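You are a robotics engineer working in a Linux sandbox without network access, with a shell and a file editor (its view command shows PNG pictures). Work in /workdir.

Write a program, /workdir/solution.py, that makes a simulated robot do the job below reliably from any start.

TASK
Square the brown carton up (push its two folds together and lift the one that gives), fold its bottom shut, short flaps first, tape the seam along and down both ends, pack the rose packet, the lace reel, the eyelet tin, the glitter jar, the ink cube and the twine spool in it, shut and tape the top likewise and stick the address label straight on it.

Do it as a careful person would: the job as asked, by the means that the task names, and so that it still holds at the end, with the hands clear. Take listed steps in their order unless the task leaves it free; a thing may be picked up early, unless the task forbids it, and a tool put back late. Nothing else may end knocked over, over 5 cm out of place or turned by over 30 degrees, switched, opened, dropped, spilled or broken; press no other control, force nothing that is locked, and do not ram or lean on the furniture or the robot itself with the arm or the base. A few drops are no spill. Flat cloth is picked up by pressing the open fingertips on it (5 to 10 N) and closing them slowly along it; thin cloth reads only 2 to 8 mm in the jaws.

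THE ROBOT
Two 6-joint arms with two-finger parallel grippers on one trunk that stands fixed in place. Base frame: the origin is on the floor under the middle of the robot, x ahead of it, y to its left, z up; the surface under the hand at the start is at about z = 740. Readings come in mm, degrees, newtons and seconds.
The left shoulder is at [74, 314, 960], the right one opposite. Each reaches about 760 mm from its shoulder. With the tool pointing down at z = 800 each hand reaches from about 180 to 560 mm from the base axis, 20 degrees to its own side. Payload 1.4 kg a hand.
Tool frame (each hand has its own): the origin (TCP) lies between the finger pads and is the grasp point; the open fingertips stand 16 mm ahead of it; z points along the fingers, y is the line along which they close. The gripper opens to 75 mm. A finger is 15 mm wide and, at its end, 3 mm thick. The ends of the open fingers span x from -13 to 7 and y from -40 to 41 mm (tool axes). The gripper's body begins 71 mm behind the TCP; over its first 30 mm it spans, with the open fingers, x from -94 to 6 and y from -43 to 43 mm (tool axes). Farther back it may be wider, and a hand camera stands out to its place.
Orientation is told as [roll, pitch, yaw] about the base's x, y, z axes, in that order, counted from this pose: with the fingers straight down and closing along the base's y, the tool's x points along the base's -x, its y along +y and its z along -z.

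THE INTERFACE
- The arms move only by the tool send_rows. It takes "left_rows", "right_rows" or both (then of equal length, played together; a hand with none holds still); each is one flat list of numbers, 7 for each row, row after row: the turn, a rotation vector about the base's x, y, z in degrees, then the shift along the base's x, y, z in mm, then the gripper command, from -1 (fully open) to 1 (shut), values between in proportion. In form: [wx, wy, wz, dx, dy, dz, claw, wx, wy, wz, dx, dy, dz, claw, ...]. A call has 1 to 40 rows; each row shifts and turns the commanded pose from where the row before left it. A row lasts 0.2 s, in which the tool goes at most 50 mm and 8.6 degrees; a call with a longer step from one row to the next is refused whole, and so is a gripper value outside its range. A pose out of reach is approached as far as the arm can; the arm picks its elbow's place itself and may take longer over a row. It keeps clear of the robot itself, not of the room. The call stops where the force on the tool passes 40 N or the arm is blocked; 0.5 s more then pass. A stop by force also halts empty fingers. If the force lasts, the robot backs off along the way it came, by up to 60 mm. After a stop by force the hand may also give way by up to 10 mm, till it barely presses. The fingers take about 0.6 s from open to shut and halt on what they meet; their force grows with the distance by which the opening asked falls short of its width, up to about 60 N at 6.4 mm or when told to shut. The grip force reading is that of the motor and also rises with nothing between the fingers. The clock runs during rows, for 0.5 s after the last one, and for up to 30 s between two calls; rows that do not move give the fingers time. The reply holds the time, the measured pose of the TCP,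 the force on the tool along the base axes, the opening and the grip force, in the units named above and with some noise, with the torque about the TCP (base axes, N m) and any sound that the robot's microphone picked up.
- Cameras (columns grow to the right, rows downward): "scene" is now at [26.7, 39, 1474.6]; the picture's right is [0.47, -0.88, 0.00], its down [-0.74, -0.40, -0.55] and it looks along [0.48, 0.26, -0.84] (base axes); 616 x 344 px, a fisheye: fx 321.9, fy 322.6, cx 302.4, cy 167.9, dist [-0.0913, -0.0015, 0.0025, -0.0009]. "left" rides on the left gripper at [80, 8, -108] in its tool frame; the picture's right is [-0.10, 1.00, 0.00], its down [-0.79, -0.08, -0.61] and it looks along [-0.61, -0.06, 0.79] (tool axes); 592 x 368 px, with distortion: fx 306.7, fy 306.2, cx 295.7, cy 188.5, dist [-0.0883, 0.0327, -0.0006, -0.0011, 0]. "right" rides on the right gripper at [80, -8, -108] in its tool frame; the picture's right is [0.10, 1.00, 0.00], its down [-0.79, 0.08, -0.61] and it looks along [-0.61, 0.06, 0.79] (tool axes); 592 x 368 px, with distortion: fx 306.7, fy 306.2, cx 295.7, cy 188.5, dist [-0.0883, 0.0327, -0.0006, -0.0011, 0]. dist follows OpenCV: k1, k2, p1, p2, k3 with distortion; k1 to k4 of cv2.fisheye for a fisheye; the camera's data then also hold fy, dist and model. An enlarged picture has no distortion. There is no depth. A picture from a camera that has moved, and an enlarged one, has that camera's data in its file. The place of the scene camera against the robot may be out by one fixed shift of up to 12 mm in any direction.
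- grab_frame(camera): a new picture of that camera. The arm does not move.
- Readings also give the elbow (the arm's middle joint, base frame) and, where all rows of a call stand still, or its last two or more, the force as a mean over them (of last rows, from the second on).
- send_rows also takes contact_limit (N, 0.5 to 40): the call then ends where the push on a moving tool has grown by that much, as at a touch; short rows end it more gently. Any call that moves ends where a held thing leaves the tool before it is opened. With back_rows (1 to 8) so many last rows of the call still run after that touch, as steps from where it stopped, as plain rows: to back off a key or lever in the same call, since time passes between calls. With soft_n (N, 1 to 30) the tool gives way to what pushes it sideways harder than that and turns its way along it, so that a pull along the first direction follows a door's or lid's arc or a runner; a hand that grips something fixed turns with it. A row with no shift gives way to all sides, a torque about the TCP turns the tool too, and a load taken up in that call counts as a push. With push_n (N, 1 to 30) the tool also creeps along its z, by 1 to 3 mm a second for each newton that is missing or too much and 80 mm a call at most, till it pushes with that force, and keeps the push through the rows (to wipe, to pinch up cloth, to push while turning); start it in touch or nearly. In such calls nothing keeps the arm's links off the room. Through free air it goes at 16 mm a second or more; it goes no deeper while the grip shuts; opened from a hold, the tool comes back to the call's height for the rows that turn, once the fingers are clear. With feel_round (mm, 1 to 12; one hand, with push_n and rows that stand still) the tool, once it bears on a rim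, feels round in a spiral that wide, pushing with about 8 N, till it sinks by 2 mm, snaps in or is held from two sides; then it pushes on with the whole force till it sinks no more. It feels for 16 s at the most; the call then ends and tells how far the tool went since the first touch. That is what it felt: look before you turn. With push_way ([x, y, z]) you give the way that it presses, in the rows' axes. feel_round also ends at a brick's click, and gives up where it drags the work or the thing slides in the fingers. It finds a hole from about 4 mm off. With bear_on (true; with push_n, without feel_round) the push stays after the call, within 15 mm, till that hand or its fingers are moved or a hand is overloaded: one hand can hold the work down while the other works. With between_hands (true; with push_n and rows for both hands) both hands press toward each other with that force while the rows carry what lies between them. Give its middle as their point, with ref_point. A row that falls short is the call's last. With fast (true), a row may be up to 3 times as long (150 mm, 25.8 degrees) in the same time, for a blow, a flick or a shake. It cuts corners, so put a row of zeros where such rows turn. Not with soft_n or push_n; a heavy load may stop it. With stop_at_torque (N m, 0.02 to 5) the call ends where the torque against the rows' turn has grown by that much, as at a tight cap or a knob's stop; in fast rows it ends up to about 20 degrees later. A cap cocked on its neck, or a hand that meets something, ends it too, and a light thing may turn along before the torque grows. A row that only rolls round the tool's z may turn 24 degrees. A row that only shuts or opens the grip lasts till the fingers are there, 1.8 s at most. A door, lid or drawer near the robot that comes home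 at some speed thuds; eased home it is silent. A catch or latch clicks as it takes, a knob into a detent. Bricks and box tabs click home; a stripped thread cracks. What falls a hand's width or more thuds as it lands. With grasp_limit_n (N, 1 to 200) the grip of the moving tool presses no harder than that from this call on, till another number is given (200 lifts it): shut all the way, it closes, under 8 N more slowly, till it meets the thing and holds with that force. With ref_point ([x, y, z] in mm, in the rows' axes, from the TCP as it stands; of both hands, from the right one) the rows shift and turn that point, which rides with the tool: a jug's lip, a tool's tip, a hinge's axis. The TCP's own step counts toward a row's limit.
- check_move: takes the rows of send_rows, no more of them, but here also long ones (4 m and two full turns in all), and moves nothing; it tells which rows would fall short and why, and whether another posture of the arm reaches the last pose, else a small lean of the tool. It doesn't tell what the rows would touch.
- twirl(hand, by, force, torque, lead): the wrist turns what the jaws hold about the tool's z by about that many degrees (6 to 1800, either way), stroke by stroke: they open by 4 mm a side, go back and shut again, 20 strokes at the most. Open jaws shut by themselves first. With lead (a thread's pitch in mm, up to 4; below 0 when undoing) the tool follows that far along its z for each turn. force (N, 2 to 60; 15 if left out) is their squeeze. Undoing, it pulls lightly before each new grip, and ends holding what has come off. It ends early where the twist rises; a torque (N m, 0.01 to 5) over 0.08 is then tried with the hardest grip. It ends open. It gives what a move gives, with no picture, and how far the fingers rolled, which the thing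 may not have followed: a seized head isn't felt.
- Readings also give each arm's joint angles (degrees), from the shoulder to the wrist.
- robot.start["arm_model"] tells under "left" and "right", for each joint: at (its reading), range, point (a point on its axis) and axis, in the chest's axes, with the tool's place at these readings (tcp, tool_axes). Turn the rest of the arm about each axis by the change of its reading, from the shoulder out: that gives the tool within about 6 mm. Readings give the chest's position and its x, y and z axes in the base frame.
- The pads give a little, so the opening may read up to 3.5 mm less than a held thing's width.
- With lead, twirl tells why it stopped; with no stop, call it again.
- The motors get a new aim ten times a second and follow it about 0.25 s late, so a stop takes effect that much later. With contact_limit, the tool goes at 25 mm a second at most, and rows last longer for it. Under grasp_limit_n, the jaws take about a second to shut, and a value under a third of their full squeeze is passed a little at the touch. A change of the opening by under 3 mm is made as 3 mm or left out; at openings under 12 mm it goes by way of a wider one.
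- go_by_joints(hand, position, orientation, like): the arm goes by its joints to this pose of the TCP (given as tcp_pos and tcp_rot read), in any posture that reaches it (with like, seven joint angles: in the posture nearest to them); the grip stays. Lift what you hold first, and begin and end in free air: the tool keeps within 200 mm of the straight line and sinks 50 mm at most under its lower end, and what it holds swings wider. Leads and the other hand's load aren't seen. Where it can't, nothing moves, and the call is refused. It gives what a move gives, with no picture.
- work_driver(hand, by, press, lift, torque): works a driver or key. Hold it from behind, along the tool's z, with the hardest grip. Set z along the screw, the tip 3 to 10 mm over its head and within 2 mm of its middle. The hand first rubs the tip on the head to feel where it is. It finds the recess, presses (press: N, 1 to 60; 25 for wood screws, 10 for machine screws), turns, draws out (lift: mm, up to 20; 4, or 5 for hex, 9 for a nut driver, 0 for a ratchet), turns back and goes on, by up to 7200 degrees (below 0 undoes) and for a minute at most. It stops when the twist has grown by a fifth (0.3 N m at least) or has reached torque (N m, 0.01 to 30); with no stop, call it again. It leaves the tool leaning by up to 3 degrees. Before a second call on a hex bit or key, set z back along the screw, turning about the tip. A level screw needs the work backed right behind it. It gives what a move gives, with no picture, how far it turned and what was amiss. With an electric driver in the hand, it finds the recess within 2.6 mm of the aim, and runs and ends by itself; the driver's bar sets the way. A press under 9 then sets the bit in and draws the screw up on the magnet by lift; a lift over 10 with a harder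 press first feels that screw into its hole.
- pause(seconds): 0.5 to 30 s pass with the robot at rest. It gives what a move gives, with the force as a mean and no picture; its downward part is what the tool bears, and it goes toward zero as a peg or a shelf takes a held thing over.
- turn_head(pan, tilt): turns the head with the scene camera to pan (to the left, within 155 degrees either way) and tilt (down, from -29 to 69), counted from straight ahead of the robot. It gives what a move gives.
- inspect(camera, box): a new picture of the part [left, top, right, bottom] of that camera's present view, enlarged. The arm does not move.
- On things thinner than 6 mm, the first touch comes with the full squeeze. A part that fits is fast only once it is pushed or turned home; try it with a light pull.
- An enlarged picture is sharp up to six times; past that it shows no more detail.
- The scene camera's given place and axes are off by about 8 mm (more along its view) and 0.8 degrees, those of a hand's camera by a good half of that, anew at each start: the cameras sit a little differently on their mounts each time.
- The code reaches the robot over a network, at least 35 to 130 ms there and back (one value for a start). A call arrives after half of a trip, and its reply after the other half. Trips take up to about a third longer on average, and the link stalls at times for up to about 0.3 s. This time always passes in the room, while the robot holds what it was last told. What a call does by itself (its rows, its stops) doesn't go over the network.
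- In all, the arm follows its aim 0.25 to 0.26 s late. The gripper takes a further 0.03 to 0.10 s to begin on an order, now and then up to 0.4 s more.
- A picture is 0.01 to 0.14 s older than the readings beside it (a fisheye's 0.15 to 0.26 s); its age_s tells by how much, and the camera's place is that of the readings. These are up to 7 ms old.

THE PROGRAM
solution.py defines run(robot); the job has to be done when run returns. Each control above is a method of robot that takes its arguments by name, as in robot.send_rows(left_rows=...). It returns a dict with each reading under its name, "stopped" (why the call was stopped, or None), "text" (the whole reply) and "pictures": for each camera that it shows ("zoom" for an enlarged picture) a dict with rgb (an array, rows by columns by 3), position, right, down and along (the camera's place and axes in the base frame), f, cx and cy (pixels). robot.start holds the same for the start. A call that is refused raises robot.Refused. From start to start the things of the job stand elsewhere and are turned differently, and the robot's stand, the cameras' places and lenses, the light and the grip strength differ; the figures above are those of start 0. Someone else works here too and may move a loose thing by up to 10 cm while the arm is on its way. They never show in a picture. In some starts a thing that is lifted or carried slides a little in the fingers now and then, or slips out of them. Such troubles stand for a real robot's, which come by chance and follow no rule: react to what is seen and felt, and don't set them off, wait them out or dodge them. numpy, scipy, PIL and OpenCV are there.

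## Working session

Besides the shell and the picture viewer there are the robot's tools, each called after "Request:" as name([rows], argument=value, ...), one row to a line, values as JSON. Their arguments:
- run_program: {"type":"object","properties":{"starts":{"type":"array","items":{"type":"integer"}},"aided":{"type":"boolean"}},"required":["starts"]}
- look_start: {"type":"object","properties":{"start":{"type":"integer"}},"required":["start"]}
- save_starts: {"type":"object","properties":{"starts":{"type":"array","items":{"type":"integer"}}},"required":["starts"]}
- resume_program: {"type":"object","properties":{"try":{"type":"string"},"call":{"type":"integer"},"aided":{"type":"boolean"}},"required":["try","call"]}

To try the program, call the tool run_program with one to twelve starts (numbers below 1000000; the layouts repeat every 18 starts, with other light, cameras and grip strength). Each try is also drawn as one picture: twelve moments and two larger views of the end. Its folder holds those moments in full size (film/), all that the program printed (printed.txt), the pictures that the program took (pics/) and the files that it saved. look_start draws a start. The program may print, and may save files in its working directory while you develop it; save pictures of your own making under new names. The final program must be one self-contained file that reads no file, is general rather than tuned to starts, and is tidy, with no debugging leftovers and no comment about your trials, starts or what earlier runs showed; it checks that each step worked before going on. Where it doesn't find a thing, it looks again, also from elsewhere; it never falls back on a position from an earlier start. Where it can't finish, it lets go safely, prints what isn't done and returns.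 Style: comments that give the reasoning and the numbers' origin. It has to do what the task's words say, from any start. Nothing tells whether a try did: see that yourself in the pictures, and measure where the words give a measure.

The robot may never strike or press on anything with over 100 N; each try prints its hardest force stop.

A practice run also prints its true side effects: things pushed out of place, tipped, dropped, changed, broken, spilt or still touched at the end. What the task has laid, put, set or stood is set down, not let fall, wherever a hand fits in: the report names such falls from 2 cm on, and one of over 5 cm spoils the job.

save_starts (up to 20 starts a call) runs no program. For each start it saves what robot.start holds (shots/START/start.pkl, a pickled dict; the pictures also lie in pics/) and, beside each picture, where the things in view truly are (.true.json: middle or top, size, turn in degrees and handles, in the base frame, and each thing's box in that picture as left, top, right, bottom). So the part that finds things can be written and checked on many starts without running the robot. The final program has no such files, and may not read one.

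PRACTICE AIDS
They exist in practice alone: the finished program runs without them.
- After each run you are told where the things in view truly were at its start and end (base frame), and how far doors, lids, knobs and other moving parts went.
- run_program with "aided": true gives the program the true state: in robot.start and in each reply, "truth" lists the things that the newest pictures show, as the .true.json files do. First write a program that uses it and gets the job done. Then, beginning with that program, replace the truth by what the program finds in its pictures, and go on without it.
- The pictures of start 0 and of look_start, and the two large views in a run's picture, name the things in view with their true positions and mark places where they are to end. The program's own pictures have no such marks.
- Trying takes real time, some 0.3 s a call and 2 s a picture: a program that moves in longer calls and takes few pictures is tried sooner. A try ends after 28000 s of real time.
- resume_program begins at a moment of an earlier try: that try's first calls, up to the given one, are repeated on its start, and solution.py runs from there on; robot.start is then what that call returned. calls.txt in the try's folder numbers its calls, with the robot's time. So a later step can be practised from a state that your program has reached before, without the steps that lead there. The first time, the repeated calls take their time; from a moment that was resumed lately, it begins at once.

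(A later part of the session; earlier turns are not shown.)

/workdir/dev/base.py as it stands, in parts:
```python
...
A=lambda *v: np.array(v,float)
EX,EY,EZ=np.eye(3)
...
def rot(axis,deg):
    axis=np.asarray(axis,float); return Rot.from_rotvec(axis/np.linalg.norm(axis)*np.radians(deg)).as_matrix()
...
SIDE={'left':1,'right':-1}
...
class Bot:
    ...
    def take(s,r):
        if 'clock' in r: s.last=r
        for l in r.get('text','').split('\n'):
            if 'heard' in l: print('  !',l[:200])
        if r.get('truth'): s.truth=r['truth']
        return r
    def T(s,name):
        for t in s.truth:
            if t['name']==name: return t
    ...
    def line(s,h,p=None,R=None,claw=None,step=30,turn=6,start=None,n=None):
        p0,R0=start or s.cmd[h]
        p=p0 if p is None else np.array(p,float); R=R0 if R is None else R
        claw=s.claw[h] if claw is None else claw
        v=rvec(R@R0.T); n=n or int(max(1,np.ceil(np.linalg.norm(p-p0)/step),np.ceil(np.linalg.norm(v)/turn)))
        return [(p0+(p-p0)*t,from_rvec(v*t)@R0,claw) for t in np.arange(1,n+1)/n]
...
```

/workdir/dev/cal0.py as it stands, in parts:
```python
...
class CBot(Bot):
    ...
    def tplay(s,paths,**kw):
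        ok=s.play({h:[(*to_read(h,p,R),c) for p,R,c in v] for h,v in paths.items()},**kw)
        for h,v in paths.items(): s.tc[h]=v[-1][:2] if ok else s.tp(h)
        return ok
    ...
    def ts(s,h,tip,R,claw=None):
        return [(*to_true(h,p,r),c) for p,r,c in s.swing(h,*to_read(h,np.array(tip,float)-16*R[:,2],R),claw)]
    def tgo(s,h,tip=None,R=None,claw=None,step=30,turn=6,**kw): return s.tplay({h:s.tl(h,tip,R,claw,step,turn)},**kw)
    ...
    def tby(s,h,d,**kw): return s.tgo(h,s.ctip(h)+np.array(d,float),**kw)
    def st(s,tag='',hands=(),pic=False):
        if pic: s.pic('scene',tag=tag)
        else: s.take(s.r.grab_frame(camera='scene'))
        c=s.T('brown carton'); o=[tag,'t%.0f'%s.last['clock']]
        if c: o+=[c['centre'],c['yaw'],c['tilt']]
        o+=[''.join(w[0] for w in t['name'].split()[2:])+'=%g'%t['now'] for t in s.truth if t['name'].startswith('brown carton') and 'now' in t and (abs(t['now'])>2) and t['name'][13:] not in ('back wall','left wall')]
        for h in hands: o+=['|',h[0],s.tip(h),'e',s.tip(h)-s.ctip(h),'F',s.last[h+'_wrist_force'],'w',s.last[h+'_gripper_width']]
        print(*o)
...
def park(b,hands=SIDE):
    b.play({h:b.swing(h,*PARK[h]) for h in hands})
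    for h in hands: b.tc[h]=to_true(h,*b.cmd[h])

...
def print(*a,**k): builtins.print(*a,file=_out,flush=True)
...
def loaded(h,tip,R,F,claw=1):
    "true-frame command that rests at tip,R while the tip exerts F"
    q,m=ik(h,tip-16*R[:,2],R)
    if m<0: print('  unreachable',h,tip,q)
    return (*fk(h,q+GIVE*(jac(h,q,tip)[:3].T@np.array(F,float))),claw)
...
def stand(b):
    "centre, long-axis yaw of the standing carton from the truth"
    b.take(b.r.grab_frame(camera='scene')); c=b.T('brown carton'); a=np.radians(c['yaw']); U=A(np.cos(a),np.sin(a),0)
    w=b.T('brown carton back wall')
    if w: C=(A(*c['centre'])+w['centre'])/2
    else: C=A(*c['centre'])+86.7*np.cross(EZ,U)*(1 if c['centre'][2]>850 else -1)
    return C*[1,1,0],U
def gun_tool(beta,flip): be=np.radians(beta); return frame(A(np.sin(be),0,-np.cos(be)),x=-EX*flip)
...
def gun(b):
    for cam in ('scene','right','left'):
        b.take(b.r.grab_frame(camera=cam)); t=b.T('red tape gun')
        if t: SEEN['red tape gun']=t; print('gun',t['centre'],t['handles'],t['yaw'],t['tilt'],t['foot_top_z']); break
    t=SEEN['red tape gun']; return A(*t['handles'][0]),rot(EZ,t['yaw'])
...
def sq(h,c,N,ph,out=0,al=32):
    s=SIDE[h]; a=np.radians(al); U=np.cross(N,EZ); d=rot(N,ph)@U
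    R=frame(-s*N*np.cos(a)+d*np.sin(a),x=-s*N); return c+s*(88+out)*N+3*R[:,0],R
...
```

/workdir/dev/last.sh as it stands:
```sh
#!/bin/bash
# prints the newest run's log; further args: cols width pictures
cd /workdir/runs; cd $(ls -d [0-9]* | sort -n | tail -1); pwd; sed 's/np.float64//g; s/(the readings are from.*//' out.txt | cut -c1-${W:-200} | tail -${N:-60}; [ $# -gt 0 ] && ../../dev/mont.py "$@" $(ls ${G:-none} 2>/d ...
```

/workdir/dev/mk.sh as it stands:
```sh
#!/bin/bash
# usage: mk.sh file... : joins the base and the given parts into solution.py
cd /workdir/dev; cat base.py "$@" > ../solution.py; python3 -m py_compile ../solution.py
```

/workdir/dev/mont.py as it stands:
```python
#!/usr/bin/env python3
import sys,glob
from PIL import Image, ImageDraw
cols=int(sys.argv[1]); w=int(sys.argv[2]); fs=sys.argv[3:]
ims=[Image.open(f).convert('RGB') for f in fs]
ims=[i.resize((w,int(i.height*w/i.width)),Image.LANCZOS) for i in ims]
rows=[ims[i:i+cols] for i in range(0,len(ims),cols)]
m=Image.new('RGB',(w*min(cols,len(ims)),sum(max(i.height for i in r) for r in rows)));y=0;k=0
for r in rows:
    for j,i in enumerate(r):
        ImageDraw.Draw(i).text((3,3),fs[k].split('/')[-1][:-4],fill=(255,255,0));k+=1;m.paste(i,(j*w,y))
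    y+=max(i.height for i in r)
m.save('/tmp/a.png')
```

```bash
cd /workdir; ls runs/042_start0 runs/042_start0/film | head -60; cat dev/e24.py; cat dev/e23.py; cat dev/e18.py
```

```text
runs/042_start0:
a0.png
a1.png
c0.png
c1.png
calls.txt
d00.png
d01.png
d02.png
d03.png
d04.png
d05.png
d06.png
d10.png
d11.png
d12.png
d13.png
d14.png
d15.png
d16.png
e0.png
e1.png
film
film.png
out.txt
pics
printed.txt
solution.py

runs/042_start0/film:
00_309s.png
01_363s.png
02_426s.png
03_445s.png
04_454s.png
05_458s.png
06_464s.png
07_481s.png
08_486s.png
09_489s.png
10_495s.png
11_502s.png
def run(robot):
    b=CBot(robot); C,U=stand(b); U=U*np.sign(U[0]); N=np.cross(EZ,U); print(C,U)
    R=rot(EZ,65)@gun_tool(22,-1); b.tgo('right',A(300,-380,790),R); b.tgo('right',A(300,-380,752),step=6); b.tplay({'right':[(*b.tc['right'],-.5)]*4}); b.tby('right',[0,0,120]); gun(b)
    for k,(z0,zm,z1,off) in enumerate(((876,935,864,0),(864,895,794,20))):
        c=C+z0*EZ-off*U; p0=32
        b.tplay({h:b.ts(h,*sq(h,c+50*EZ,N,p0+20,70),-1) for h in SIDE})
        sql(b,c,N,p0,0,20,30); b.st(f'a{k}',SIDE,True)
        sql(b,c,N,p0,0,5); b.st(f'b{k}',SIDE); sql(b,c,N,p0,7,4); b.st(f'c{k}',SIDE,True)
        C=A(400,0,0); N=EY; U=EX; z1+=off; zm+=off
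        for j,(z,dp) in enumerate(((z0+20,0),(zm-5,15),(zm,30),(zm,50),(zm-10,70),(z1+20,90),(z1-3,90))):
            sql(b,C+z*EZ,N,p0+dp,7); b.st(f'd{k}{j}',SIDE if j in(0,3,6) else [],True)
        sql(b,C+z1*EZ,N,p0+90,0,4); sql(b,C+z1*EZ,N,p0+90,0,6,30); sql(b,C+(z1+60)*EZ,N,p0+60,0,20,70); b.st(f'e{k}',[],True)
        t=b.T('brown carton'); print(t)
def run(robot):
    b=CBot(robot); C,U=stand(b); U=U*np.sign(U[0]); S=Stroke(b,REL,C+4*U,U,926); g=S.g; to=S.to; N=S.N
    RL=leaned(-35,35); S.hold=(b.tip('left'),RL,14,-1)
    b.tby('right',[0,0,120])
    p,R,_=g.cmd(S.P(110,40)-N*130,66,S.psi); b.tj('right',p+16*R[:,2],R)
    to(125,50,72,step=20); to(160,15,72,step=15); to(150,-65,75,step=12)
    to(136,-65,75,(-3,0),step=3)
    for z,f in ((-65,5),(-58,5),(-58,7),(-50,7),(-50,9),(-42,9),(-30,9),(-20,9),(-12,9)): to(136,z,75,(-f,0),step=3)
    b.st('w')
    to(136,-8,75,(-2,0),step=3); to(134,10,73,(0,-1),step=3); to(123.5,12.5,72,(0,-4),step=3)
    for s,f in ((123,8),(110,8),(95,8),(80,8),(65,8),(50,8)): to(s,12.5,72,(0,-f),step=4)
    b.st('x'); S.hold=None
    b.tgo('left',b.tip('left')+[0,0,5],RL,step=6); b.tby('left',[0,0,20]); b.st('up')
    b.tplay({'left':[(*b.tc['left'],1)]*6})
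    R=frame(-N*np.sin(.75)-EZ*np.cos(.75),x=-U)
    b.tgo('left',C+58*N-40*U+EZ*965,R,1); b.zoom(C+EZ*930,330,tag='a',ref=S.ref)
    b.tgo('left',C+58*N-40*U+EZ*932,step=6); S.hold=(b.tip('left'),R,14,1)
    for s,e,f in ((50,72,8),(25,65,7),(0,60,6),(-25,55,5),(-50,50,4),(-75,45,8),(-100,42,8),(-118,40,8)): to(s,12.5,e,(0,-f),step=5)
    to(-120,12.5,40,(0,-2),step=3); to(-135,10,40,(0,-1),step=3); to(-141,-8,40,(0,0),step=3); to(-136,-10,40,(3,0),'c',3)
    for z,f in ((-10,5),(-10,7),(-10,9),(-20,9),(-30,9),(-40,9),(-55,9),(-65,9)): to(-136,z,40,(f,0),step=3)
    b.st('y')
    for e in (48,55,62,70): to(-136,-65,e,(6,0),step=3)
    to(-150,-65,70,step=3); to(-170,-30,70,step=5);to(-170,40,70,step=10); b.take(robot.pause(seconds=2))
    b.tgo('left',b.tip('left')+[0,0,25],R,step=6); b.tby('left',[0,100,60]); b.st('e')
    b.tgo('right',b.ctip('right')+[80,-60,0]); b.tj('right',A(300,-330,900),rot(EZ,65)@gun_tool(22,-1))
    b.zoom(C+EZ*900,380,tag='f',ref=S.ref)
def run(robot):
    b=CBot(robot); C,U=stand(b); U=U*np.sign(U[0]); N=np.cross(EZ,U); print(C,U)
    b.tby('left',[0,15,30],step=8); b.tby('left',[0,25,50])
    R=leaned(-35,35); o=3*R[:,0]
    b.tgo('left',C-70*U+8*N+EZ*1010+o,R,-1); b.st('a',SIDE,True)
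    b.tgo('left',C-70*U+8*N+EZ*965+o,step=8); b.tgo('left',C-70*U+EZ*931+o,step=6); b.st('b',SIDE,True)
    lgo(b,{'left':loaded('left',C-70*U+EZ*930+o,R,A(0,0,-12),-1)},step=3); b.st('c',SIDE,True)
    b.tby('right',[0,-10,25],step=8); b.tby('right',[0,-120,40]); b.st('d',SIDE,True)
    park(b,['right']); O,G=gun(b)
    R=G@gun_tool(25,1); tip=O+G@A(30,0,0)+16*R[:,2]
    b.tj('right',tip+[0,0,90],R,-.5); exact(b,'right',tip+[0,0,40]); b.pic('right',tag='e'); exact(b,'right',tip,step=10); b.st('f',['right'],True)
    b.tplay({'right':[(*b.tc['right'],1)]*5},grasp_limit_n=200); b.st('g',['right'],True); gun(b)
    b.tby('right',[0,0,40],step=10); b.st('h',['right'],True); gun(b); b.show('h',['right']); b.pic('right',tag='h2')
    G=rot(EZ,65); O=A(300,-400,769); R=G@gun_tool(25,1); tip=O+G@A(30,0,0)+16*R[:,2]
    b.tgo('right',tip+[0,0,40],R); gun(b); b.tgo('right',tip,step=8); b.st('i',['right'],True)
    b.tplay({'right':[(*b.tc['right'],-.5)]*4}); b.tby('right',[0,0,90]); O,G=gun(b)
    R=G@gun_tool(22,-1); tip=O+G@A(40,0,0)+16*R[:,2]
    b.tj('right',tip+[0,0,90],R); exact(b,'right',tip+[0,0,40]); exact(b,'right',tip,step=10); b.st('j',['right'],True); print(b.q('right'))
    b.tplay({'right':[(*b.tc['right'],1)]*5}); b.st('k',['right'],True); gun(b); b.show('k',['right'])
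    b.tby('right',[0,0,60],step=10); b.st('l',['right'],True); gun(b); b.show('l',['right'])
```

```bash
cd /workdir; cat dev/e9.py dev/e13.py dev/e14.py dev/e17.py; cat shots/0/pics/000_scene.true.json | head -c 5000
```

```text
def run(robot):
    b=CBot(robot)
    b.tj('left',A(400,164,850),rpy(0,0,0),1); b.tgo('left',A(400,164,743),step=15); b.tgo('left',A(400,275,743),step=10);b.tby('left',[0,-10,0]);b.tby('left',[0,0,80])
    t=np.radians(40); R=frame(A(np.sin(t),0,-np.cos(t)),x=EY); o=39*R[:,1]+3*R[:,0]
    y=0
    RR=rpy(36,0,0); oR=39*RR[:,1]+3*RR[:,0]
    b.tj('left',A(262,y,830)+o,R,-1)
    exact(b,'left',A(260,y,746.5)+o,step=15); b.st('a',['left'])
    b.tby('left',[18,0,0],step=3); b.st('b',['left']); pin=(b.tip('left')-o)*[1,1,0]+[2,0,743.5]+o
    lgo(b,{'left':loaded('left',pin,R,A(0,0,-14),-1)},step=3); b.st('c',['left']); print(b.tip('left')-o)
    P=cframe(b)
    b.tj('right',P(310,-10,830)+oR,RR,-1); exact(b,'right',P(305,-10,743)+oR,step=12); b.tgo('right',P(286,-10,743)+oR,step=4); b.st('g',SIDE)
    for th in (6,18):
        a=np.radians(th); b.tgo('right',P(120+170*np.cos(a)-8,-10,735+170*np.sin(a))+oR,step=4); b.st(f'h{th}',SIDE,True)
    RR=rpy(52,0,0); oR=39*RR[:,1]+3*RR[:,0]
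    b.tgo('right',P(120+170*np.cos(a)-8,-10,735+170*np.sin(a))+oR,RR,step=4,turn=3); b.st(f'h2',SIDE,True)
    b.tgo('left',pin+[0,0,4],R,step=3); b.st('i',SIDE,True)
    b.tby('left',[-8,0,10],step=3); b.st('i2',SIDE,True)
    b.tby('left',[-5,0,70]); P=cframe(b); b.st('j')
    RL=rpy(-25,0,0)
    b.tj('left',P(-132,-10,850),RL,1); exact(b,'left',P(-132,-10,742),step=10); b.tby('left',[0,-6,0]);b.tby('left',[0,0,-7]); b.st('k',SIDE,True)
    P=cframe(b)
    for th in (22,30,45,60,75,90,100):
        a=np.radians(th); b.tplay({'right':b.tl('right',P(120+170*np.cos(a)-20,-10,735+170*np.sin(a))+oR,step=6),'left':b.tl('left',None,rpy(-25-max(0,th-60)*.5,0,0),turn=2)}); b.st(f'l{th}',SIDE,True)
    for d in (20,20,20,30,30):
        b.tby('right',[0,-d,0],step=6); b.st(f'm{d}',[],True)
    b.take(robot.pause(seconds=10)); b.st('n')
def run(robot):
    b=CBot(robot); b.st('a',SIDE); P=cframe(b); print(tilt(b,'left'),tilt(b,'right'))
    A0=b.tip('left')*[1,1,0]+[0,0,746]
    def to(th,ro,lr=None,dz=0,tag=None,du=0):
        a=np.radians(th); RR=rpy(ro,0,0); oR=39*RR[:,1]+3*RR[:,0]
        up=P(120-70+du,-5,746+172*np.sin(a)+dz)
        g={'right':b.tl('right',up-39*RR[:,1]+3*RR[:,0],RR,step=6,turn=3)}
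        if lr is not None: g['left']=b.tl('left',A0+[0,172*np.cos(a),0],rpy(lr,0,0),step=6,turn=3)
        b.tplay(g); b.st(tag or f'l{th}',g,True)
    to(91,12,-40,3)
    to(100,12,-45,2); to(110,12,-52); to(120,12,-58,-2)
    b.tby('left',[0,30,5],step=6); b.st('b',SIDE,True); b.tgo('left',b.ctip('left')+[0,160,170],rpy(-20,0,0))
    for th,ro in ((130,8),(140,5),(150,0),(160,0),(168,0)): to(th,ro)
    for th in (160,150,135,120,100): to(th,0,tag=f'r{th}')
    b.tby('right',[0,0,30],step=5); b.st('c',[],True)
    b.take(robot.pause(seconds=10)); b.st('d')
def run(robot):
    b=CBot(robot); b.st('a'); P=cframe(b); U=P(1,0,0)-P(0,0,0); V=P(0,1,0)-P(0,0,0)
    b.tgo('right',b.tip('right')+[0,-150,0],rpy(20,-20,0)); park(b,['right'])
    al=np.radians(38); R=rot(-U,12)@frame(np.cos(al)*V+np.sin(al)*U,x=np.sin(al)*V-np.cos(al)*U)
    tip=P(20,-137+30,913)
    b.tj('left',P(-200,-50,1060),rot(-U,20)@R,-.3); b.st('a2')
    b.tj('left',P(-30,-170,1010),rot(-U,10)@R,-.3); b.st('b',['left'],True)
    exact(b,'left',tip-55*R[:,2],R); b.st('c',['left'],True)
    b.tgo('left',tip,step=10); b.st('d',['left'],True)
    b.tplay({'left':[(*b.tc['left'],1)]*6},grasp_limit_n=20); b.st('e',['left'],True)
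    C0=P(0,0,828); R0=rot(-U,12); rel=tip-C0; Rrel=R0.T@R
    def at(p,yaw,C): 
        M=rot(EZ,yaw)@rot(-U,p); return C+M@rel,M@Rrel
    for p,yaw in ((12,0),(25,0),(45,0),(65,0),(85,0),(91,2)):
        a=np.radians(p); C=A(380,-20,740+137*np.sin(a)+88*np.cos(a)+min(30,p-12))
        b.tgo('left',*at(p,yaw,C),step=15,turn=4)
    b.tgo('left',*at(90,2,A(380,-20,880)),step=5); b.st(f'z',['left'])
    b.tplay({'left':[(*b.tc['left'],-.2)]*4}); b.st('o',['left'],True)
    b.tby('left',-60*b.tc['left'][1][:,2],step=10); b.st('q',['left'],True)
    C,U=stand(b); print(C,U); U=U*np.sign(U[1])
    def pose(h,phi,out=0,r=62):
        n=U*SIDE[h]; a=np.radians(phi); t=np.radians(np.interp(phi,[0,90,135],[55,35,20]))
        return C+n*(122-r*np.sin(a)+(3+out)*np.cos(a))+EZ*(925+r*np.cos(a)+(3+out)*np.sin(a)),frame(-n*np.sin(t)-EZ*np.cos(t),x=n)
    b.tj('left',pose('left',0,60)[0]+[0,0,70],pose('left',0)[1],1)
    b.tplay({h:b.ts(h,*pose(h,0,40),1) for h in SIDE}); b.st('s',SIDE,True)
    for phi in (0,10,25,45,60,75,90,105,120,130):
        b.tplay({h:b.tl(h,*pose(h,phi),step=6,turn=3) for h in SIDE}); b.st(f'f{phi}',SIDE,True)
    for phi in (110,90,70,50):
        b.tplay({h:b.tl(h,*pose(h,phi),step=6,turn=3) for h in SIDE}); b.st(f'g{phi}',[],True)
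def run(robot):
    b=CBot(robot)
    C,U=stand(b); U=U*np.sign(U[1])
    def pose(h,phi,out=0,r=62):
        n=U*SIDE[h]; a=np.radians(phi); t=np.radians(np.interp(phi,[0,90,130,150,170],[55,35,30,22,12])); out=np.interp(phi,[100,140],[0,3])
        return C+n*(122-r*np.sin(a)+(3+out)*np.cos(a))+EZ*(925+r*np.cos(a)+(3+out)*np.sin(a)),frame(-n*np.sin(t)-EZ*np.cos(t),x=n)
    for phi in (70,90,110,130,145,160,172):
        b.tplay({h:b.tl(h,*pose(h,phi),step=6,turn=3) for h in SIDE})
        if phi>140: b.st(f'o{phi}',SIDE,True)
    b.take(robot.pause(seconds=10))
    for phi in (150,130,110,90,60): b.tplay({h:b.tl(h,*pose(h,phi),step=10,turn=4) for h in SIDE})
    b.st('r')
    b.tplay({h:b.tl(h,b.ctip(h)+[0,90*SIDE[h],60]) for h in SIDE}); park(b,['right'])
    C,U=stand(b); print(C,U); U=U*np.sign(U[1]); N=np.cross(U,EZ)
    al=np.radians(50); R=frame(-np.sin(al)*U-np.cos(al)*EZ,x=U); tip=C+87*N+20*U+EZ*990
    b.tgo('left',tip-75*R[:,2],R,-.2); b.st('a',['left'],True)
    b.tgo('left',tip,step=10); b.tplay({'left':[(*b.tc['left'],1)]*6},grasp_limit_n=20); b.st('b',['left'],True)
    y0=np.degrees(np.arctan2(U[1],U[0])); C1=A(400,-20,0)
    for f in (0,.33,.66,1):
        M=rot(EZ,f*(180-y0)); b.tgo('left',C+f*(C1-C)+M@(tip-C)+[0,0,16],M@R,step=15,turn=4)
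    b.tby('left',[0,0,-16],step=5); b.tplay({'left':[(*b.tc['left'],-.2)]*4}); b.tby('left',-60*b.tc['left'][1][:,2],step=10); b.st('c',['left'],True)
    C,U=stand(b); print(C,U); U=U*np.sign(U[0]); N=np.cross(EZ,U)
    def pose(h,phi,out=0,r=55):
        n=N*SIDE[h]; a=np.radians(phi); t=np.radians(np.interp(phi,[0,90],[55,40]))
        return C+n*(87-r*np.sin(a)+(3+out)*np.cos(a))+EZ*(928+r*np.cos(a)+(3+out)*np.sin(a)),frame(-n*np.sin(t)-EZ*np.cos(t),x=-U)
    b.tby('left',[0,70,0],claw=1)
    b.tplay({h:b.ts(h,*pose(h,0,40),1) for h in SIDE}); b.st('s',SIDE,True)
    for phi in (0,10,20,30,45,60,75,90,97):
        ok=b.tplay({h:b.tl(h,*pose(h,phi),step=6,turn=3) for h in SIDE}); b.st(f'f{phi}',SIDE,True)
        if not ok: break
{"time_s": 0.0, "things": [{"name": "brown carton", "centre": [405.0, 35.0, 742.0], "size": [240.0, 101.0, 4.0], "yaw": -90.0, "tilt": 0, "foot_top_z": [740.0, 743.0]}, {"name": "rose packet", "centre": [387.0, 220.0, 757.0], "size": [85.0, 52.0, 34.0], "yaw": 75.0, "tilt": 0, "foot_top_z": [740.0, 774.0], "box": [291, 175, 330, 215]}, {"name": "brown carton inside", "top": [360.0, 35.0, 828.0], "size": [228.0, 158.0], "yaw": -90.0}, {"name": "lace reel", "centre": [267.0, 219.0, 753.0], "size": [54.0, 54.0, 26.0], "yaw": 16.0, "tilt": 0, "foot_top_z": [740.0, 766.0], "box": [274, 222, 298, 247]}, {"name": "eyelet tin", "centre": [332.0, 386.0, 753.0], "size": [52.0, 52.0, 26.0], "yaw": 11.0, "tilt": 0, "foot_top_z": [740.0, 766.0], "box": [233, 174, 254, 197]}, {"name": "glitter jar", "centre": [620.0, 325.0, 759.0], "size": [45.0, 45.0, 39.0], "yaw": 45.0, "tilt": 0, "foot_top_z": [740.0, 779.0], "box": [307, 109, 323, 129]}, {"name": "ink cube", "centre": [603.0, 218.0, 752.0], "size": [50.0, 50.0, 24.0], "yaw": 109.0, "tilt": 0, "foot_top_z":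 [740.0, 764.0], "box": [335, 128, 355, 148]}, {"name": "twine spool", "centre": [607.0, 117.0, 759.0], "size": [46.0, 46.0, 38.0], "yaw": -140.0, "tilt": 0, "foot_top_z": [740.0, 778.0], "box": [369, 138, 388, 159]}, {"name": "address label", "centre": [640.0, -180.0, 815.0], "size": [76.0, 114.0, 0.0], "yaw": -90.0, "tilt": 0, "foot_top_z": [814.0, 816.0]}, {"name": "brown carton back bottom flap", "centre": [311.0, -135.0, 752.0], "handles": [[276.0, -174.0, 752.0]], "moves": "turns", "axis": [0.0, -1.0, 0.0], "pivot": [354.0, -135.0, 752.0], "now": 0.0, "shut_open": [90.0, 0.0], "box": [372, 238, 474, 323]}, {"name": "brown carton front bottom flap", "centre": [311.0, 35.0, 742.0], "handles": [[276.0, 74.0, 742.0]], "moves": "turns", "axis": [0.0, 1.0, 0.0], "pivot": [354.0, 35.0, 742.0], "now": 0.0, "shut_open": [90.0, 0.0], "box": [312, 244, 403, 293]}, {"name": "brown carton left bottom flap", "centre": [315.0, 70.0, 749.0], "handles": [[280.0, 43.0, 750.0]], "moves": "turns", "axis": [0.0, -1.0, 0.03], "pivot": [358.0, 70.0, 749.0], "now": 0.0, "shut_open": [90.0, 0.0], "box": [312, 217, 390, 277]}, {"name": "brown carton back wall", "centre": [405.0, -135.0, 752.0], "moves": "turns", "axis": [-1.0, 0.0, 0.0], "pivot": [405.0, -255.0, 750.0], "now": 178.0, "shut_open": [90.0, 0.0], "box": [385, 212, 482, 292]}, {"name": "brown carton left wall", "centre": [405.0, 70.0, 749.0], "moves": "turns", "axis": [-1.0, 0.0, 0.0], "pivot": [405.0, -15.0, 750.0], "now": 2.0, "shut_open": [90.0, 0.0], "box": [326, 187, 402, 247]}, {"name": "brown carton back top flap", "centre": [499.0, -135.0, 752.0], "handles": [[534.0, -135.0, 752.0]], "moves": "turns", "axis": [0.0, 1.0, 0.0], "pivot": [456.0, -135.0, 752.0], "now": 0.0, "shut_open": [90.0, 0.0], "box": [413, 205, 485, 253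]}, {"name": "second stapler arm", "centre": [417.0, 485.0, 781.0], "handles": [[375.0, 488.0, 796.0]], "moves": "turns", "axis": [-0.09, -1.0, 0.0], "pivot": [474.0, 480.0, 764.0], "now": -0.0, "shut_open": [0.0, 9.0], "box": [210, 125, 250, 162]}]}
```

View /workdir/start0/pics/000_scene.png

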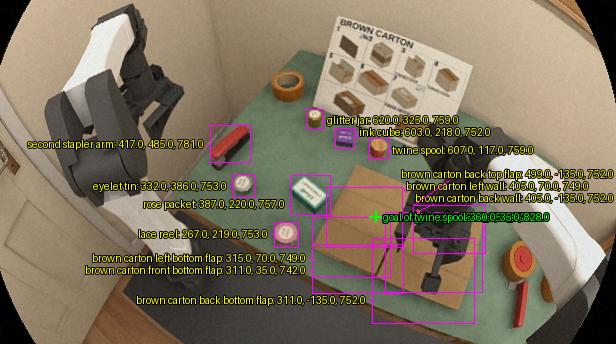

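```bash
cd /workdir; N=40 G='c0.png d00.png d02.png c1.png d11.png d13.png' dev/last.sh 2 616
```

```text
/workdir/runs/042_start0
[386.    4.5   0. ] [ 1. -0.  0.]
gun [303.0, -330.0, 769.0] [[279.0, -422.0, 769.0]] 65.0 0 [740.0, 798.0]
a0 t450 [380.0, -82.0, 876.0] -2.0 90 fbf=90.4 bbf=90.5 lbf=98.1 rbf=98.9 | l [386.5 126.9 876.9] e [-1.4  6.  -0.4] F [0.1, -0.7, -0.5] w 74.5 | r [ 379.9 -104.5  886.3] e [0.1 7.2 8.9] F [0.0, -1.3,
b0 t452 [391.0, -76.0, 876.0] -1.0 90 fbf=90.4 bbf=90.5 lbf=98.1 rbf=98.8 | l [390.4  99.3 876.8] e [ 3.6  8.4 -0.6] F [-4.8, 19.7, 8.1] w 74.2 | r [389.6 -80.2 885.5] e [8.7 1.6 8.2] F [-2.3, -19.5, 
c0 t453 [392.0, -76.0, 876.0] -2.0 90 fbf=90.4 bbf=90.5 lbf=98.1 rbf=98.8 | l [390.7  98.8 877.2] e [ 8.8 10.6 -2.8] F [0.4, 21.1, 2.8] w 74.2 | r [389.4 -80.  886. ] e [13.2 -1.2  5.9] F [-2.8, -20.4
d00 t455 [406.0, -79.0, 888.0] 0.0 90 fbf=90.4 bbf=90.5 lbf=98.1 rbf=98.8 | l [401.7  95.5 891. ] e [ 8.8 12.1 -9.1] F [-0.2, 14.1, -3.1] w 74.5 | r [404.9 -84.  898.7] e [12.  -0.6 -1.3] F [-0.4, -12
d01 t457 [400.0, -79.0, 877.0] 3.0 90 bbf=90.5 fbf=90.4 lbf=97.6 rbf=98.5
d02 t458 [400.0, -78.0, 878.0] 3.0 90 bbf=90.5 fbf=90.4 lbf=97.6 rbf=98.5
d03 t460 [398.0, -80.0, 876.0] 3.0 90 bbf=90.5 fbf=90.4 lbf=97.6 rbf=98.5 | l [396.4  87.  941.6] e [-1.4  3.6 -0.8] F [-2.3, -1.7, -0.9] w 74.5 | r [400.2 -77.2 949.6] e [2.4 6.2 7.2] F [-2.9, -0.2, 
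d04 t462 [398.0, -79.0, 876.0] 3.0 90 bbf=90.4 fbf=90.3 rbf=98.5 lbf=97.6 rw=87.9
d05 t464 [405.0, -82.0, 876.0] 3.0 90 bbf=90.4 fbf=90.3 rbf=98.4 lbf=97.5 rw=87.9 ftf=2.4
  stopped: stopped in row 3 (left hand): the force on the tool passed its limit at 42 N 
d06 t466 [411.0, -82.0, 876.0] 3.0 90 fbf=90.3 bbf=90.4 rbf=98.4 lbf=97.5 rw=87.9 ftf=2.1 | l [419.3  83.9 953.7] e [0. 0. 0.] F [0.5, 2.3, 3.5] w 74.2 | r [421.3 -75.3 956.8] e [0. 0. 0.] F [0.1, -0.
  stopped: stopped in row 21 (left hand): the force on the tool passed its limit at 41 N 
e0 t477 [417.0, -102.0, 876.0] 3.0 90 fbf=90.3 bbf=90.4 lbf=97.4
{'name': 'brown carton', 'centre': [417.0, -102.0, 876.0], 'size': [240.0, 101.0, 4.0], 'yaw': 3.0, 'tilt': 90, 'foot_top_z': [826.0, 927.0]}
a1 t480 [417.0, -102.0, 876.0] 3.0 90 fbf=90.3 lbf=97.4 bbf=90.4 | l [374.8 115.6 853. ] e [ -3.   -0.8 -12.3] F [-0.4, 1.8, 2.8] w 74.5 | r [ 376.  -116.7  853.5] e [ -1.9  -0.3 -11.8] F [1.5, -1.0, 
b1 t483 [410.0, -85.0, 876.0] 1.0 90 fbf=90.3 bbf=90.4 lbf=97.4 rbf=98.2 | l [380.   90.6 847.5] e [  2.2   4.1 -17.9] F [-0.6, 7.3, -1.0] w 74.5 | r [382.3 -90.8 848.3] e [  4.5  -4.3 -17.1] F [-1.2,
c1 t484 [410.0, -85.0, 876.0] 1.0 90 fbf=90.3 bbf=90.4 lbf=97.4 rbf=98.2 | l [379.5  89.9 846.7] e [  6.5   6.3 -21.3] F [-0.6, 9.9, -1.4] w 74.5 | r [381.5 -90.4 847.9] e [  8.5  -6.8 -20.1] F [-0.6,
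d10 t485 [420.0, -85.0, 885.0] 1.0 89 fbf=90.3 bbf=90.4 lbf=97.4 | l [399.   89.9 866. ] e [  6.1   6.5 -22. ] F [0.2, 9.1, 2.1] w 74.5 | r [402.1 -90.8 865.9] e [  9.2  -7.3 -22.1] F [-0.1, -10.4, -3
d11 t487 [448.0, -85.0, 902.0] 1.0 89 fbf=90.3 bbf=90.4 lbf=97.4
d12 t489 [457.0, -84.0, 906.0] 1.0 89 fbf=90.3 bbf=90.4 lbf=97.4
d13 t490 [467.0, -86.0, 909.0] 1.0 89 fbf=90.3 lbf=97.4 bbf=90.4 | l [395.2  89.5 898.9] e [ -2.7   6.  -23.5] F [1.5, 12.1, 0.0] w 74.5 | r [396.6 -92.5 899.2] e [ -1.2  -9.  -23.2] F [-1.9, -10.1, -
d14 t492 [468.0, -85.0, 911.0] 1.0 89 fbf=90.3 bbf=90.4
d15 t495 [470.0, -75.0, 896.0] 3.0 93 fbf=90.3 bbf=90.4 lbf=97.4
d16 t497 [474.0, -63.0, 900.0] 5.0 96 btf=5.1 fbf=90.3 lbf=97.4 bbf=90.4 | l [391.5  92.  795.6] e [-11.4   8.6 -22. ] F [-4.4, 11.4, 3.2] w 74.2 | r [403.6 -83.7 824.2] e [ 0.7 -0.3  6.6] F [2.3, -9.
e1 t502 [459.0, -80.0, 876.0] 3.0 90 bbf=90.4 fbf=90.3 lbf=97.3
{'name': 'brown carton', 'centre': [459.0, -80.0, 876.0], 'size': [240.0, 101.0, 4.0], 'yaw': 3.0, 'tilt': 90, 'foot_top_z': [826.0, 927.0]}
```

View /tmp/a.png

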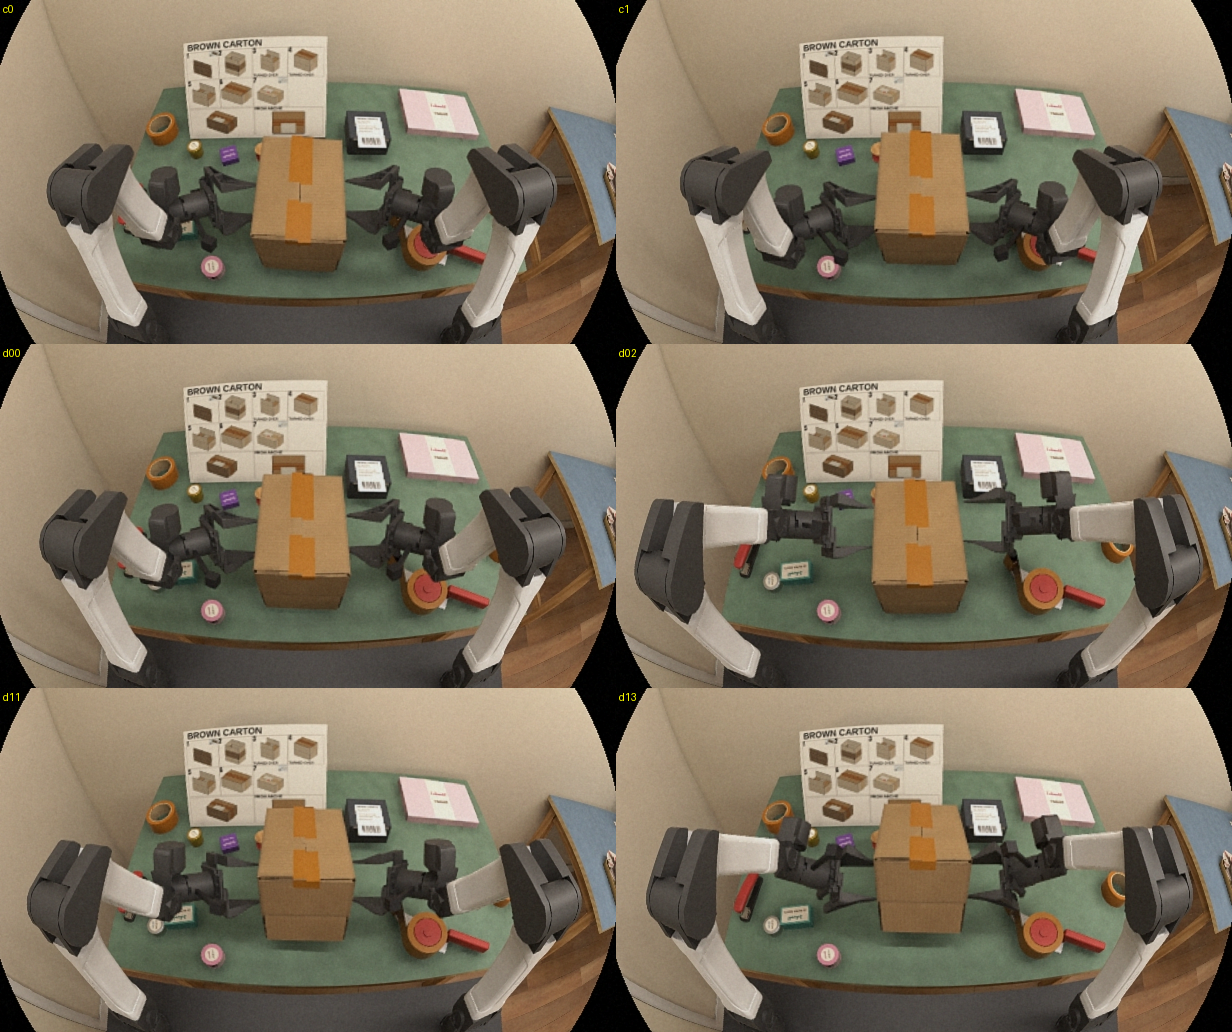

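```bash
cd /workdir/dev
cat >> cal0.py <<'E'
def fresh(robot):
    b=CBot(robot)
    for h in SIDE:
        try: b.take(robot.go_by_joints(hand=h,position=b.last[h+'_tcp_pos'],orientation=b.last[h+'_tcp_rot']))
        except robot.Refused as e: print('refused',e)
    return b
def sq3(b,c,N,ph,F,step=8,out=0):
    goal={'right':loaded('right',*sq('right',c,N,ph,out,35),F*N,-.35),'left':loaded('left',*sq('left',c,N,75,out,40),-F*N,1)}
    n=max(len(b.line(h,g[0],g[1],None,step,4,b.tc[h])) for h,g in goal.items())
    return b.tplay({h:[(p,R,g[2]) for p,R,_ in b.line(h,g[0],g[1],start=b.tc[h],n=n)] for h,g in goal.items()})
E
cat > e25.py <<'E'
def run(robot):
    b=fresh(robot); C,U=stand(b); U=U*np.sign(U[0]); N=np.cross(EZ,U); print(C,U); b.st('0',SIDE)
    R=rot(EZ,65)@gun_tool(22,-1); b.tgo('right',A(300,-420,790),R); b.tgo('right',A(300,-420,752),step=6); b.tplay({'right':[(*b.tc['right'],-.5)]*4}); b.tby('right',[0,0,120]); gun(b)
    c=C+872*EZ; p0=35
    b.tplay({'left':b.ts('left',*sq('left',c+30*EZ,N,75,60,40),1),'right':b.ts('right',*sq('right',c+30*EZ,N,p0+10,60,35),-.35)})
    sq3(b,c,N,p0,0,20,25); b.st('a',SIDE,True)
    sq3(b,c,N,p0,0,5); b.st('b',SIDE); sq3(b,c,N,p0,9,3); b.st('c',SIDE,True)
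    C=A(420,0,0); N=EY; U=EX
    for j,(z,dp) in enumerate(((895,0),(930,15),(937,30),(937,50),(925,70),(885,90),(861,90))):
        sq3(b,C+z*EZ,N,p0+dp,9); b.st(f'd{j}',SIDE,True)
    sq3(b,C+861*EZ,N,p0+90,0,4); sq3(b,C+861*EZ,N,p0+90,0,6,30); sq3(b,C+920*EZ,N,p0+60,0,20,70); b.st('e',[],True)
    park(b,['right']); b.st('f'); t=b.T('brown carton'); print(t); print([ (t['name'],t['centre']) for t in b.truth if 'carton' in t['name']])
E
./mk.sh cal0.py e25.py
```

```text
(no output)
```

Request:
resume_program(try="041", call=324, aided=true)

```text
refused: try: one of 031_start0, 032_start0, 033_start0, 034_start0, 035_start0, 036_start0, 037_start0, 038_start0, 039_start0, 040_start0, 041_start0, 042_start0
```

```bash
cd /workdir; N=40 W=260 G='c.png d0.png d2.png d4.png d6.png e.png' dev/last.sh 2 500
```

```text
/workdir/runs/042_start0
[386.    4.5   0. ] [ 1. -0.  0.]
gun [303.0, -330.0, 769.0] [[279.0, -422.0, 769.0]] 65.0 0 [740.0, 798.0]
a0 t450 [380.0, -82.0, 876.0] -2.0 90 fbf=90.4 bbf=90.5 lbf=98.1 rbf=98.9 | l [386.5 126.9 876.9] e [-1.4  6.  -0.4] F [0.1, -0.7, -0.5] w 74.5 | r [ 379.9 -104.5  886.3] e [0.1 7.2 8.9] F [0.0, -1.3, 3.3] w 74.8
b0 t452 [391.0, -76.0, 876.0] -1.0 90 fbf=90.4 bbf=90.5 lbf=98.1 rbf=98.8 | l [390.4  99.3 876.8] e [ 3.6  8.4 -0.6] F [-4.8, 19.7, 8.1] w 74.2 | r [389.6 -80.2 885.5] e [8.7 1.6 8.2] F [-2.3, -19.5, 5.4] w 74.5
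c0 t453 [392.0, -76.0, 876.0] -2.0 90 fbf=90.4 bbf=90.5 lbf=98.1 rbf=98.8 | l [390.7  98.8 877.2] e [ 8.8 10.6 -2.8] F [0.4, 21.1, 2.8] w 74.2 | r [389.4 -80.  886. ] e [13.2 -1.2  5.9] F [-2.8, -20.4, 6.9] w 74.5
d00 t455 [406.0, -79.0, 888.0] 0.0 90 fbf=90.4 bbf=90.5 lbf=98.1 rbf=98.8 | l [401.7  95.5 891. ] e [ 8.8 12.1 -9.1] F [-0.2, 14.1, -3.1] w 74.5 | r [404.9 -84.  898.7] e [12.  -0.6 -1.3] F [-0.4, -12.6, -4.9] w 74.8
d01 t457 [400.0, -79.0, 877.0] 3.0 90 bbf=90.5 fbf=90.4 lbf=97.6 rbf=98.5
d02 t458 [400.0, -78.0, 878.0] 3.0 90 bbf=90.5 fbf=90.4 lbf=97.6 rbf=98.5
d03 t460 [398.0, -80.0, 876.0] 3.0 90 bbf=90.5 fbf=90.4 lbf=97.6 rbf=98.5 | l [396.4  87.  941.6] e [-1.4  3.6 -0.8] F [-2.3, -1.7, -0.9] w 74.5 | r [400.2 -77.2 949.6] e [2.4 6.2 7.2] F [-2.9, -0.2, -0.4] w 74.8
d04 t462 [398.0, -79.0, 876.0] 3.0 90 bbf=90.4 fbf=90.3 rbf=98.5 lbf=97.6 rw=87.9
d05 t464 [405.0, -82.0, 876.0] 3.0 90 bbf=90.4 fbf=90.3 rbf=98.4 lbf=97.5 rw=87.9 ftf=2.4
  stopped: stopped in row 3 (left hand): the force on the tool passed its limit at 42 N 
d06 t466 [411.0, -82.0, 876.0] 3.0 90 fbf=90.3 bbf=90.4 rbf=98.4 lbf=97.5 rw=87.9 ftf=2.1 | l [419.3  83.9 953.7] e [0. 0. 0.] F [0.5, 2.3, 3.5] w 74.2 | r [421.3 -75.3 956.8] e [0. 0. 0.] F [0.1, -0.4, 2.7] w 74.5
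  stopped: stopped in row 21 (left hand): the force on the tool passed its limit at 41 N 
e0 t477 [417.0, -102.0, 876.0] 3.0 90 fbf=90.3 bbf=90.4 lbf=97.4
{'name': 'brown carton', 'centre': [417.0, -102.0, 876.0], 'size': [240.0, 101.0, 4.0], 'yaw': 3.0, 'tilt': 90, 'foot_top_z': [826.0, 927.0]}
a1 t480 [417.0, -102.0, 876.0] 3.0 90 fbf=90.3 lbf=97.4 bbf=90.4 | l [374.8 115.6 853. ] e [ -3.   -0.8 -12.3] F [-0.4, 1.8, 2.8] w 74.5 | r [ 376.  -116.7  853.5] e [ -1.9  -0.3 -11.8] F [1.5, -1.0, 2.7] w 74.8
b1 t483 [410.0, -85.0, 876.0] 1.0 90 fbf=90.3 bbf=90.4 lbf=97.4 rbf=98.2 | l [380.   90.6 847.5] e [  2.2   4.1 -17.9] F [-0.6, 7.3, -1.0] w 74.5 | r [382.3 -90.8 848.3] e [  4.5  -4.3 -17.1] F [-1.2, -8.0, 0.6] w 74.8
c1 t484 [410.0, -85.0, 876.0] 1.0 90 fbf=90.3 bbf=90.4 lbf=97.4 rbf=98.2 | l [379.5  89.9 846.7] e [  6.5   6.3 -21.3] F [-0.6, 9.9, -1.4] w 74.5 | r [381.5 -90.4 847.9] e [  8.5  -6.8 -20.1] F [-0.6, -12.0, -1.6] w 74.8
d10 t485 [420.0, -85.0, 885.0] 1.0 89 fbf=90.3 bbf=90.4 lbf=97.4 | l [399.   89.9 866. ] e [  6.1   6.5 -22. ] F [0.2, 9.1, 2.1] w 74.5 | r [402.1 -90.8 865.9] e [  9.2  -7.3 -22.1] F [-0.1, -10.4, -3.0] w 74.8
d11 t487 [448.0, -85.0, 902.0] 1.0 89 fbf=90.3 bbf=90.4 lbf=97.4
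d12 t489 [457.0, -84.0, 906.0] 1.0 89 fbf=90.3 bbf=90.4 lbf=97.4
d13 t490 [467.0, -86.0, 909.0] 1.0 89 fbf=90.3 lbf=97.4 bbf=90.4 | l [395.2  89.5 898.9] e [ -2.7   6.  -23.5] F [1.5, 12.1, 0.0] w 74.5 | r [396.6 -92.5 899.2] e [ -1.2  -9.  -23.2] F [-1.9, -10.1, -0.7] w 74.8
d14 t492 [468.0, -85.0, 911.0] 1.0 89 fbf=90.3 bbf=90.4
d15 t495 [470.0, -75.0, 896.0] 3.0 93 fbf=90.3 bbf=90.4 lbf=97.4
d16 t497 [474.0, -63.0, 900.0] 5.0 96 btf=5.1 fbf=90.3 lbf=97.4 bbf=90.4 | l [391.5  92.  795.6] e [-11.4   8.6 -22. ] F [-4.4, 11.4, 3.2] w 74.2 | r [403.6 -83.7 824.2] e [ 0.7 -0.3  6.6] F [2.3, -9.0, 18.9] w 74.8
e1 t502 [459.0, -80.0, 876.0] 3.0 90 bbf=90.4 fbf=90.3 lbf=97.3
{'name': 'brown carton', 'centre': [459.0, -80.0, 876.0], 'size': [240.0, 101.0, 4.0], 'yaw': 3.0, 'tilt': 90, 'foot_top_z': [826.0, 927.0]}Traceback (most recent call last):
    fh = fp.fileno()
         ^^^^^^^^^
AttributeError: '_idat' object has no attribute 'fileno'

During handling of the above exception, another exception occurred:

Traceback (most recent call last):
  File "/workdir/runs/042_start0/../../dev/mont.py", line 13, in <module>
    m.save('/tmp/a.png')
    ~~~~~~^^^^^^^^^^^^^^
ValueError: cannot write empty image
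```

Request:
resume_program(try="041_start0", call=324, aided=true)

```text
start 0: the program crashed; ended at 484 s after 36 calls; force stops 9, the hardest at 49 N; side effects: none; picture: runs/043_start0/film.png
truly, at the start (base frame, mm): brown carton middle [405.0, 35.0, 742.0], turned -90.0 degrees; rose packet middle [387.0, 220.0, 757.0], turned 75.0 degrees; brown carton inside top [360.0, 35.0, 828.0], turned -90.0 degrees; lace reel middle [267.0, 219.0, 753.0], turned 16.0 degrees; eyelet tin middle [332.0, 386.0, 753.0], turned 11.0 degrees; glitter jar middle [620.0, 325.0, 759.0], turned 45.0 degrees; ink cube middle [603.0, 218.0, 752.0], turned 109.0 degrees; twine spool middle [607.0, 117.0, 759.0], turned -140.0 degrees; address label middle [640.0, -180.0, 815.0], turned -90.0 degrees; brown carton back bottom flap middle [311.0, -135.0, 752.0], turned to 0.0 degrees (shut 90.0, open 0.0); brown carton front bottom flap middle [311.0, 35.0, 742.0], turned to 0.0 degrees (shut 90.0, open 0.0); brown carton left bottom flap middle [315.0, 70.0, 749.0], turned to 0.0 degrees (shut 90.0, open 0.0); brown carton back wall middle [405.0, -135.0, 752.0], turned to 178.0 degrees (shut 90.0, open 0.0); brown carton left wall middle [405.0, 70.0, 749.0], turned to 2.0 degrees (shut 90.0, open 0.0); brown carton back top flap middle [499.0, -135.0, 752.0], turned to 0.0 degrees (shut 90.0, open 0.0); second stapler arm middle [417.0, 485.0, 781.0], turned to -0.0 degrees (shut 0.0, open 9.0)
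truly, at the end (base frame, mm): brown carton middle [395.0, -74.0, 876.0], turned -2.0 degrees; rose packet middle [364.0, 318.0, 757.0], turned 100.0 degrees; brown carton inside top [398.0, 13.0, 921.0], turned -2.0 degrees; lace reel middle [267.0, 219.0, 753.0], turned 16.0 degrees; eyelet tin middle [332.0, 386.0, 753.0], turned 11.0 degrees; glitter jar middle [620.0, 325.0, 759.0], turned 45.0 degrees; ink cube middle [603.0, 218.0, 752.0], turned 109.0 degrees; twine spool middle [607.0, 117.0, 759.0], turned -140.0 degrees; address label middle [640.0, -180.0, 815.0], turned -90.0 degrees; brown carton back wall middle [408.0, 100.0, 876.0], turned to 92.1 degrees (shut 90.0, open 0.0); brown carton back bottom flap middle [406.0, 56.0, 927.0], turned to 90.4 degrees (shut 90.0, open 0.0); brown carton back top flap middle [408.0, 98.0, 783.0], turned to 1.6 degrees (shut 90.0, open 0.0); brown carton right bottom flap middle [481.0, 11.0, 917.0], turned to 98.2 degrees (shut 90.0, open 0.0); brown carton left bottom flap middle [322.0, 15.0, 918.0], turned to 97.6 degrees (shut 90.0, open 0.0); brown carton front bottom flap middle [397.0, -30.0, 927.0], turned to 90.3 degrees (shut 90.0, open 0.0); brown carton right wall middle [523.0, 8.0, 876.0], turned to 87.9 degrees (shut 90.0, open 0.0)
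truly, parts that move: brown carton back bottom flap turns from 90 (shut) to 0 (open) degrees: 0 at the start, -8.1 to 90.5 on the way, 90.4 at the end; brown carton front bottom flap turns from 90 (shut) to 0 (open) degrees: 0 at the start, -0.1 to 90.5 on the way, 90.3 at the end; brown carton left bottom flap turns from 90 (shut) to 0 (open) degrees: 0 at the start, -0.1 to 161.3 on the way, 97.6 at the end; brown carton back wall turns from 90 (shut) to 0 (open) degrees: 178 at the start, 45 to 178 on the way, 92.1 at the end; brown carton left wall turns from 90 (shut) to 0 (open) degrees: 2 at the start, 2 to 135 on the way, 87.9 at the end; brown carton back top flap turns from 90 (shut) to 0 (open) degrees: 0 at the start, -3.3 to 5.6 on the way, 1.6 at the end; second stapler arm turns from 0 (shut) to 9 (open) degrees: -0 at the start, -0 to -0 on the way, -0 at the end; brown carton left top flap turns from 90 (shut) to 0 (open) degrees: 0 at the start, 0 to 0 on the way, -0 at the end
Traceback (most recent call last):
  File "solution.py", line 298, in run
    park(b,['right']); b.st('f'); t=b.T('brown carton'); print(t); print([ (t['name'],t['centre']) for t in b.truth if 'carton' in t['name']])
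                                                                                      ~^^^^^^^^^^
KeyError: 'centre'
```

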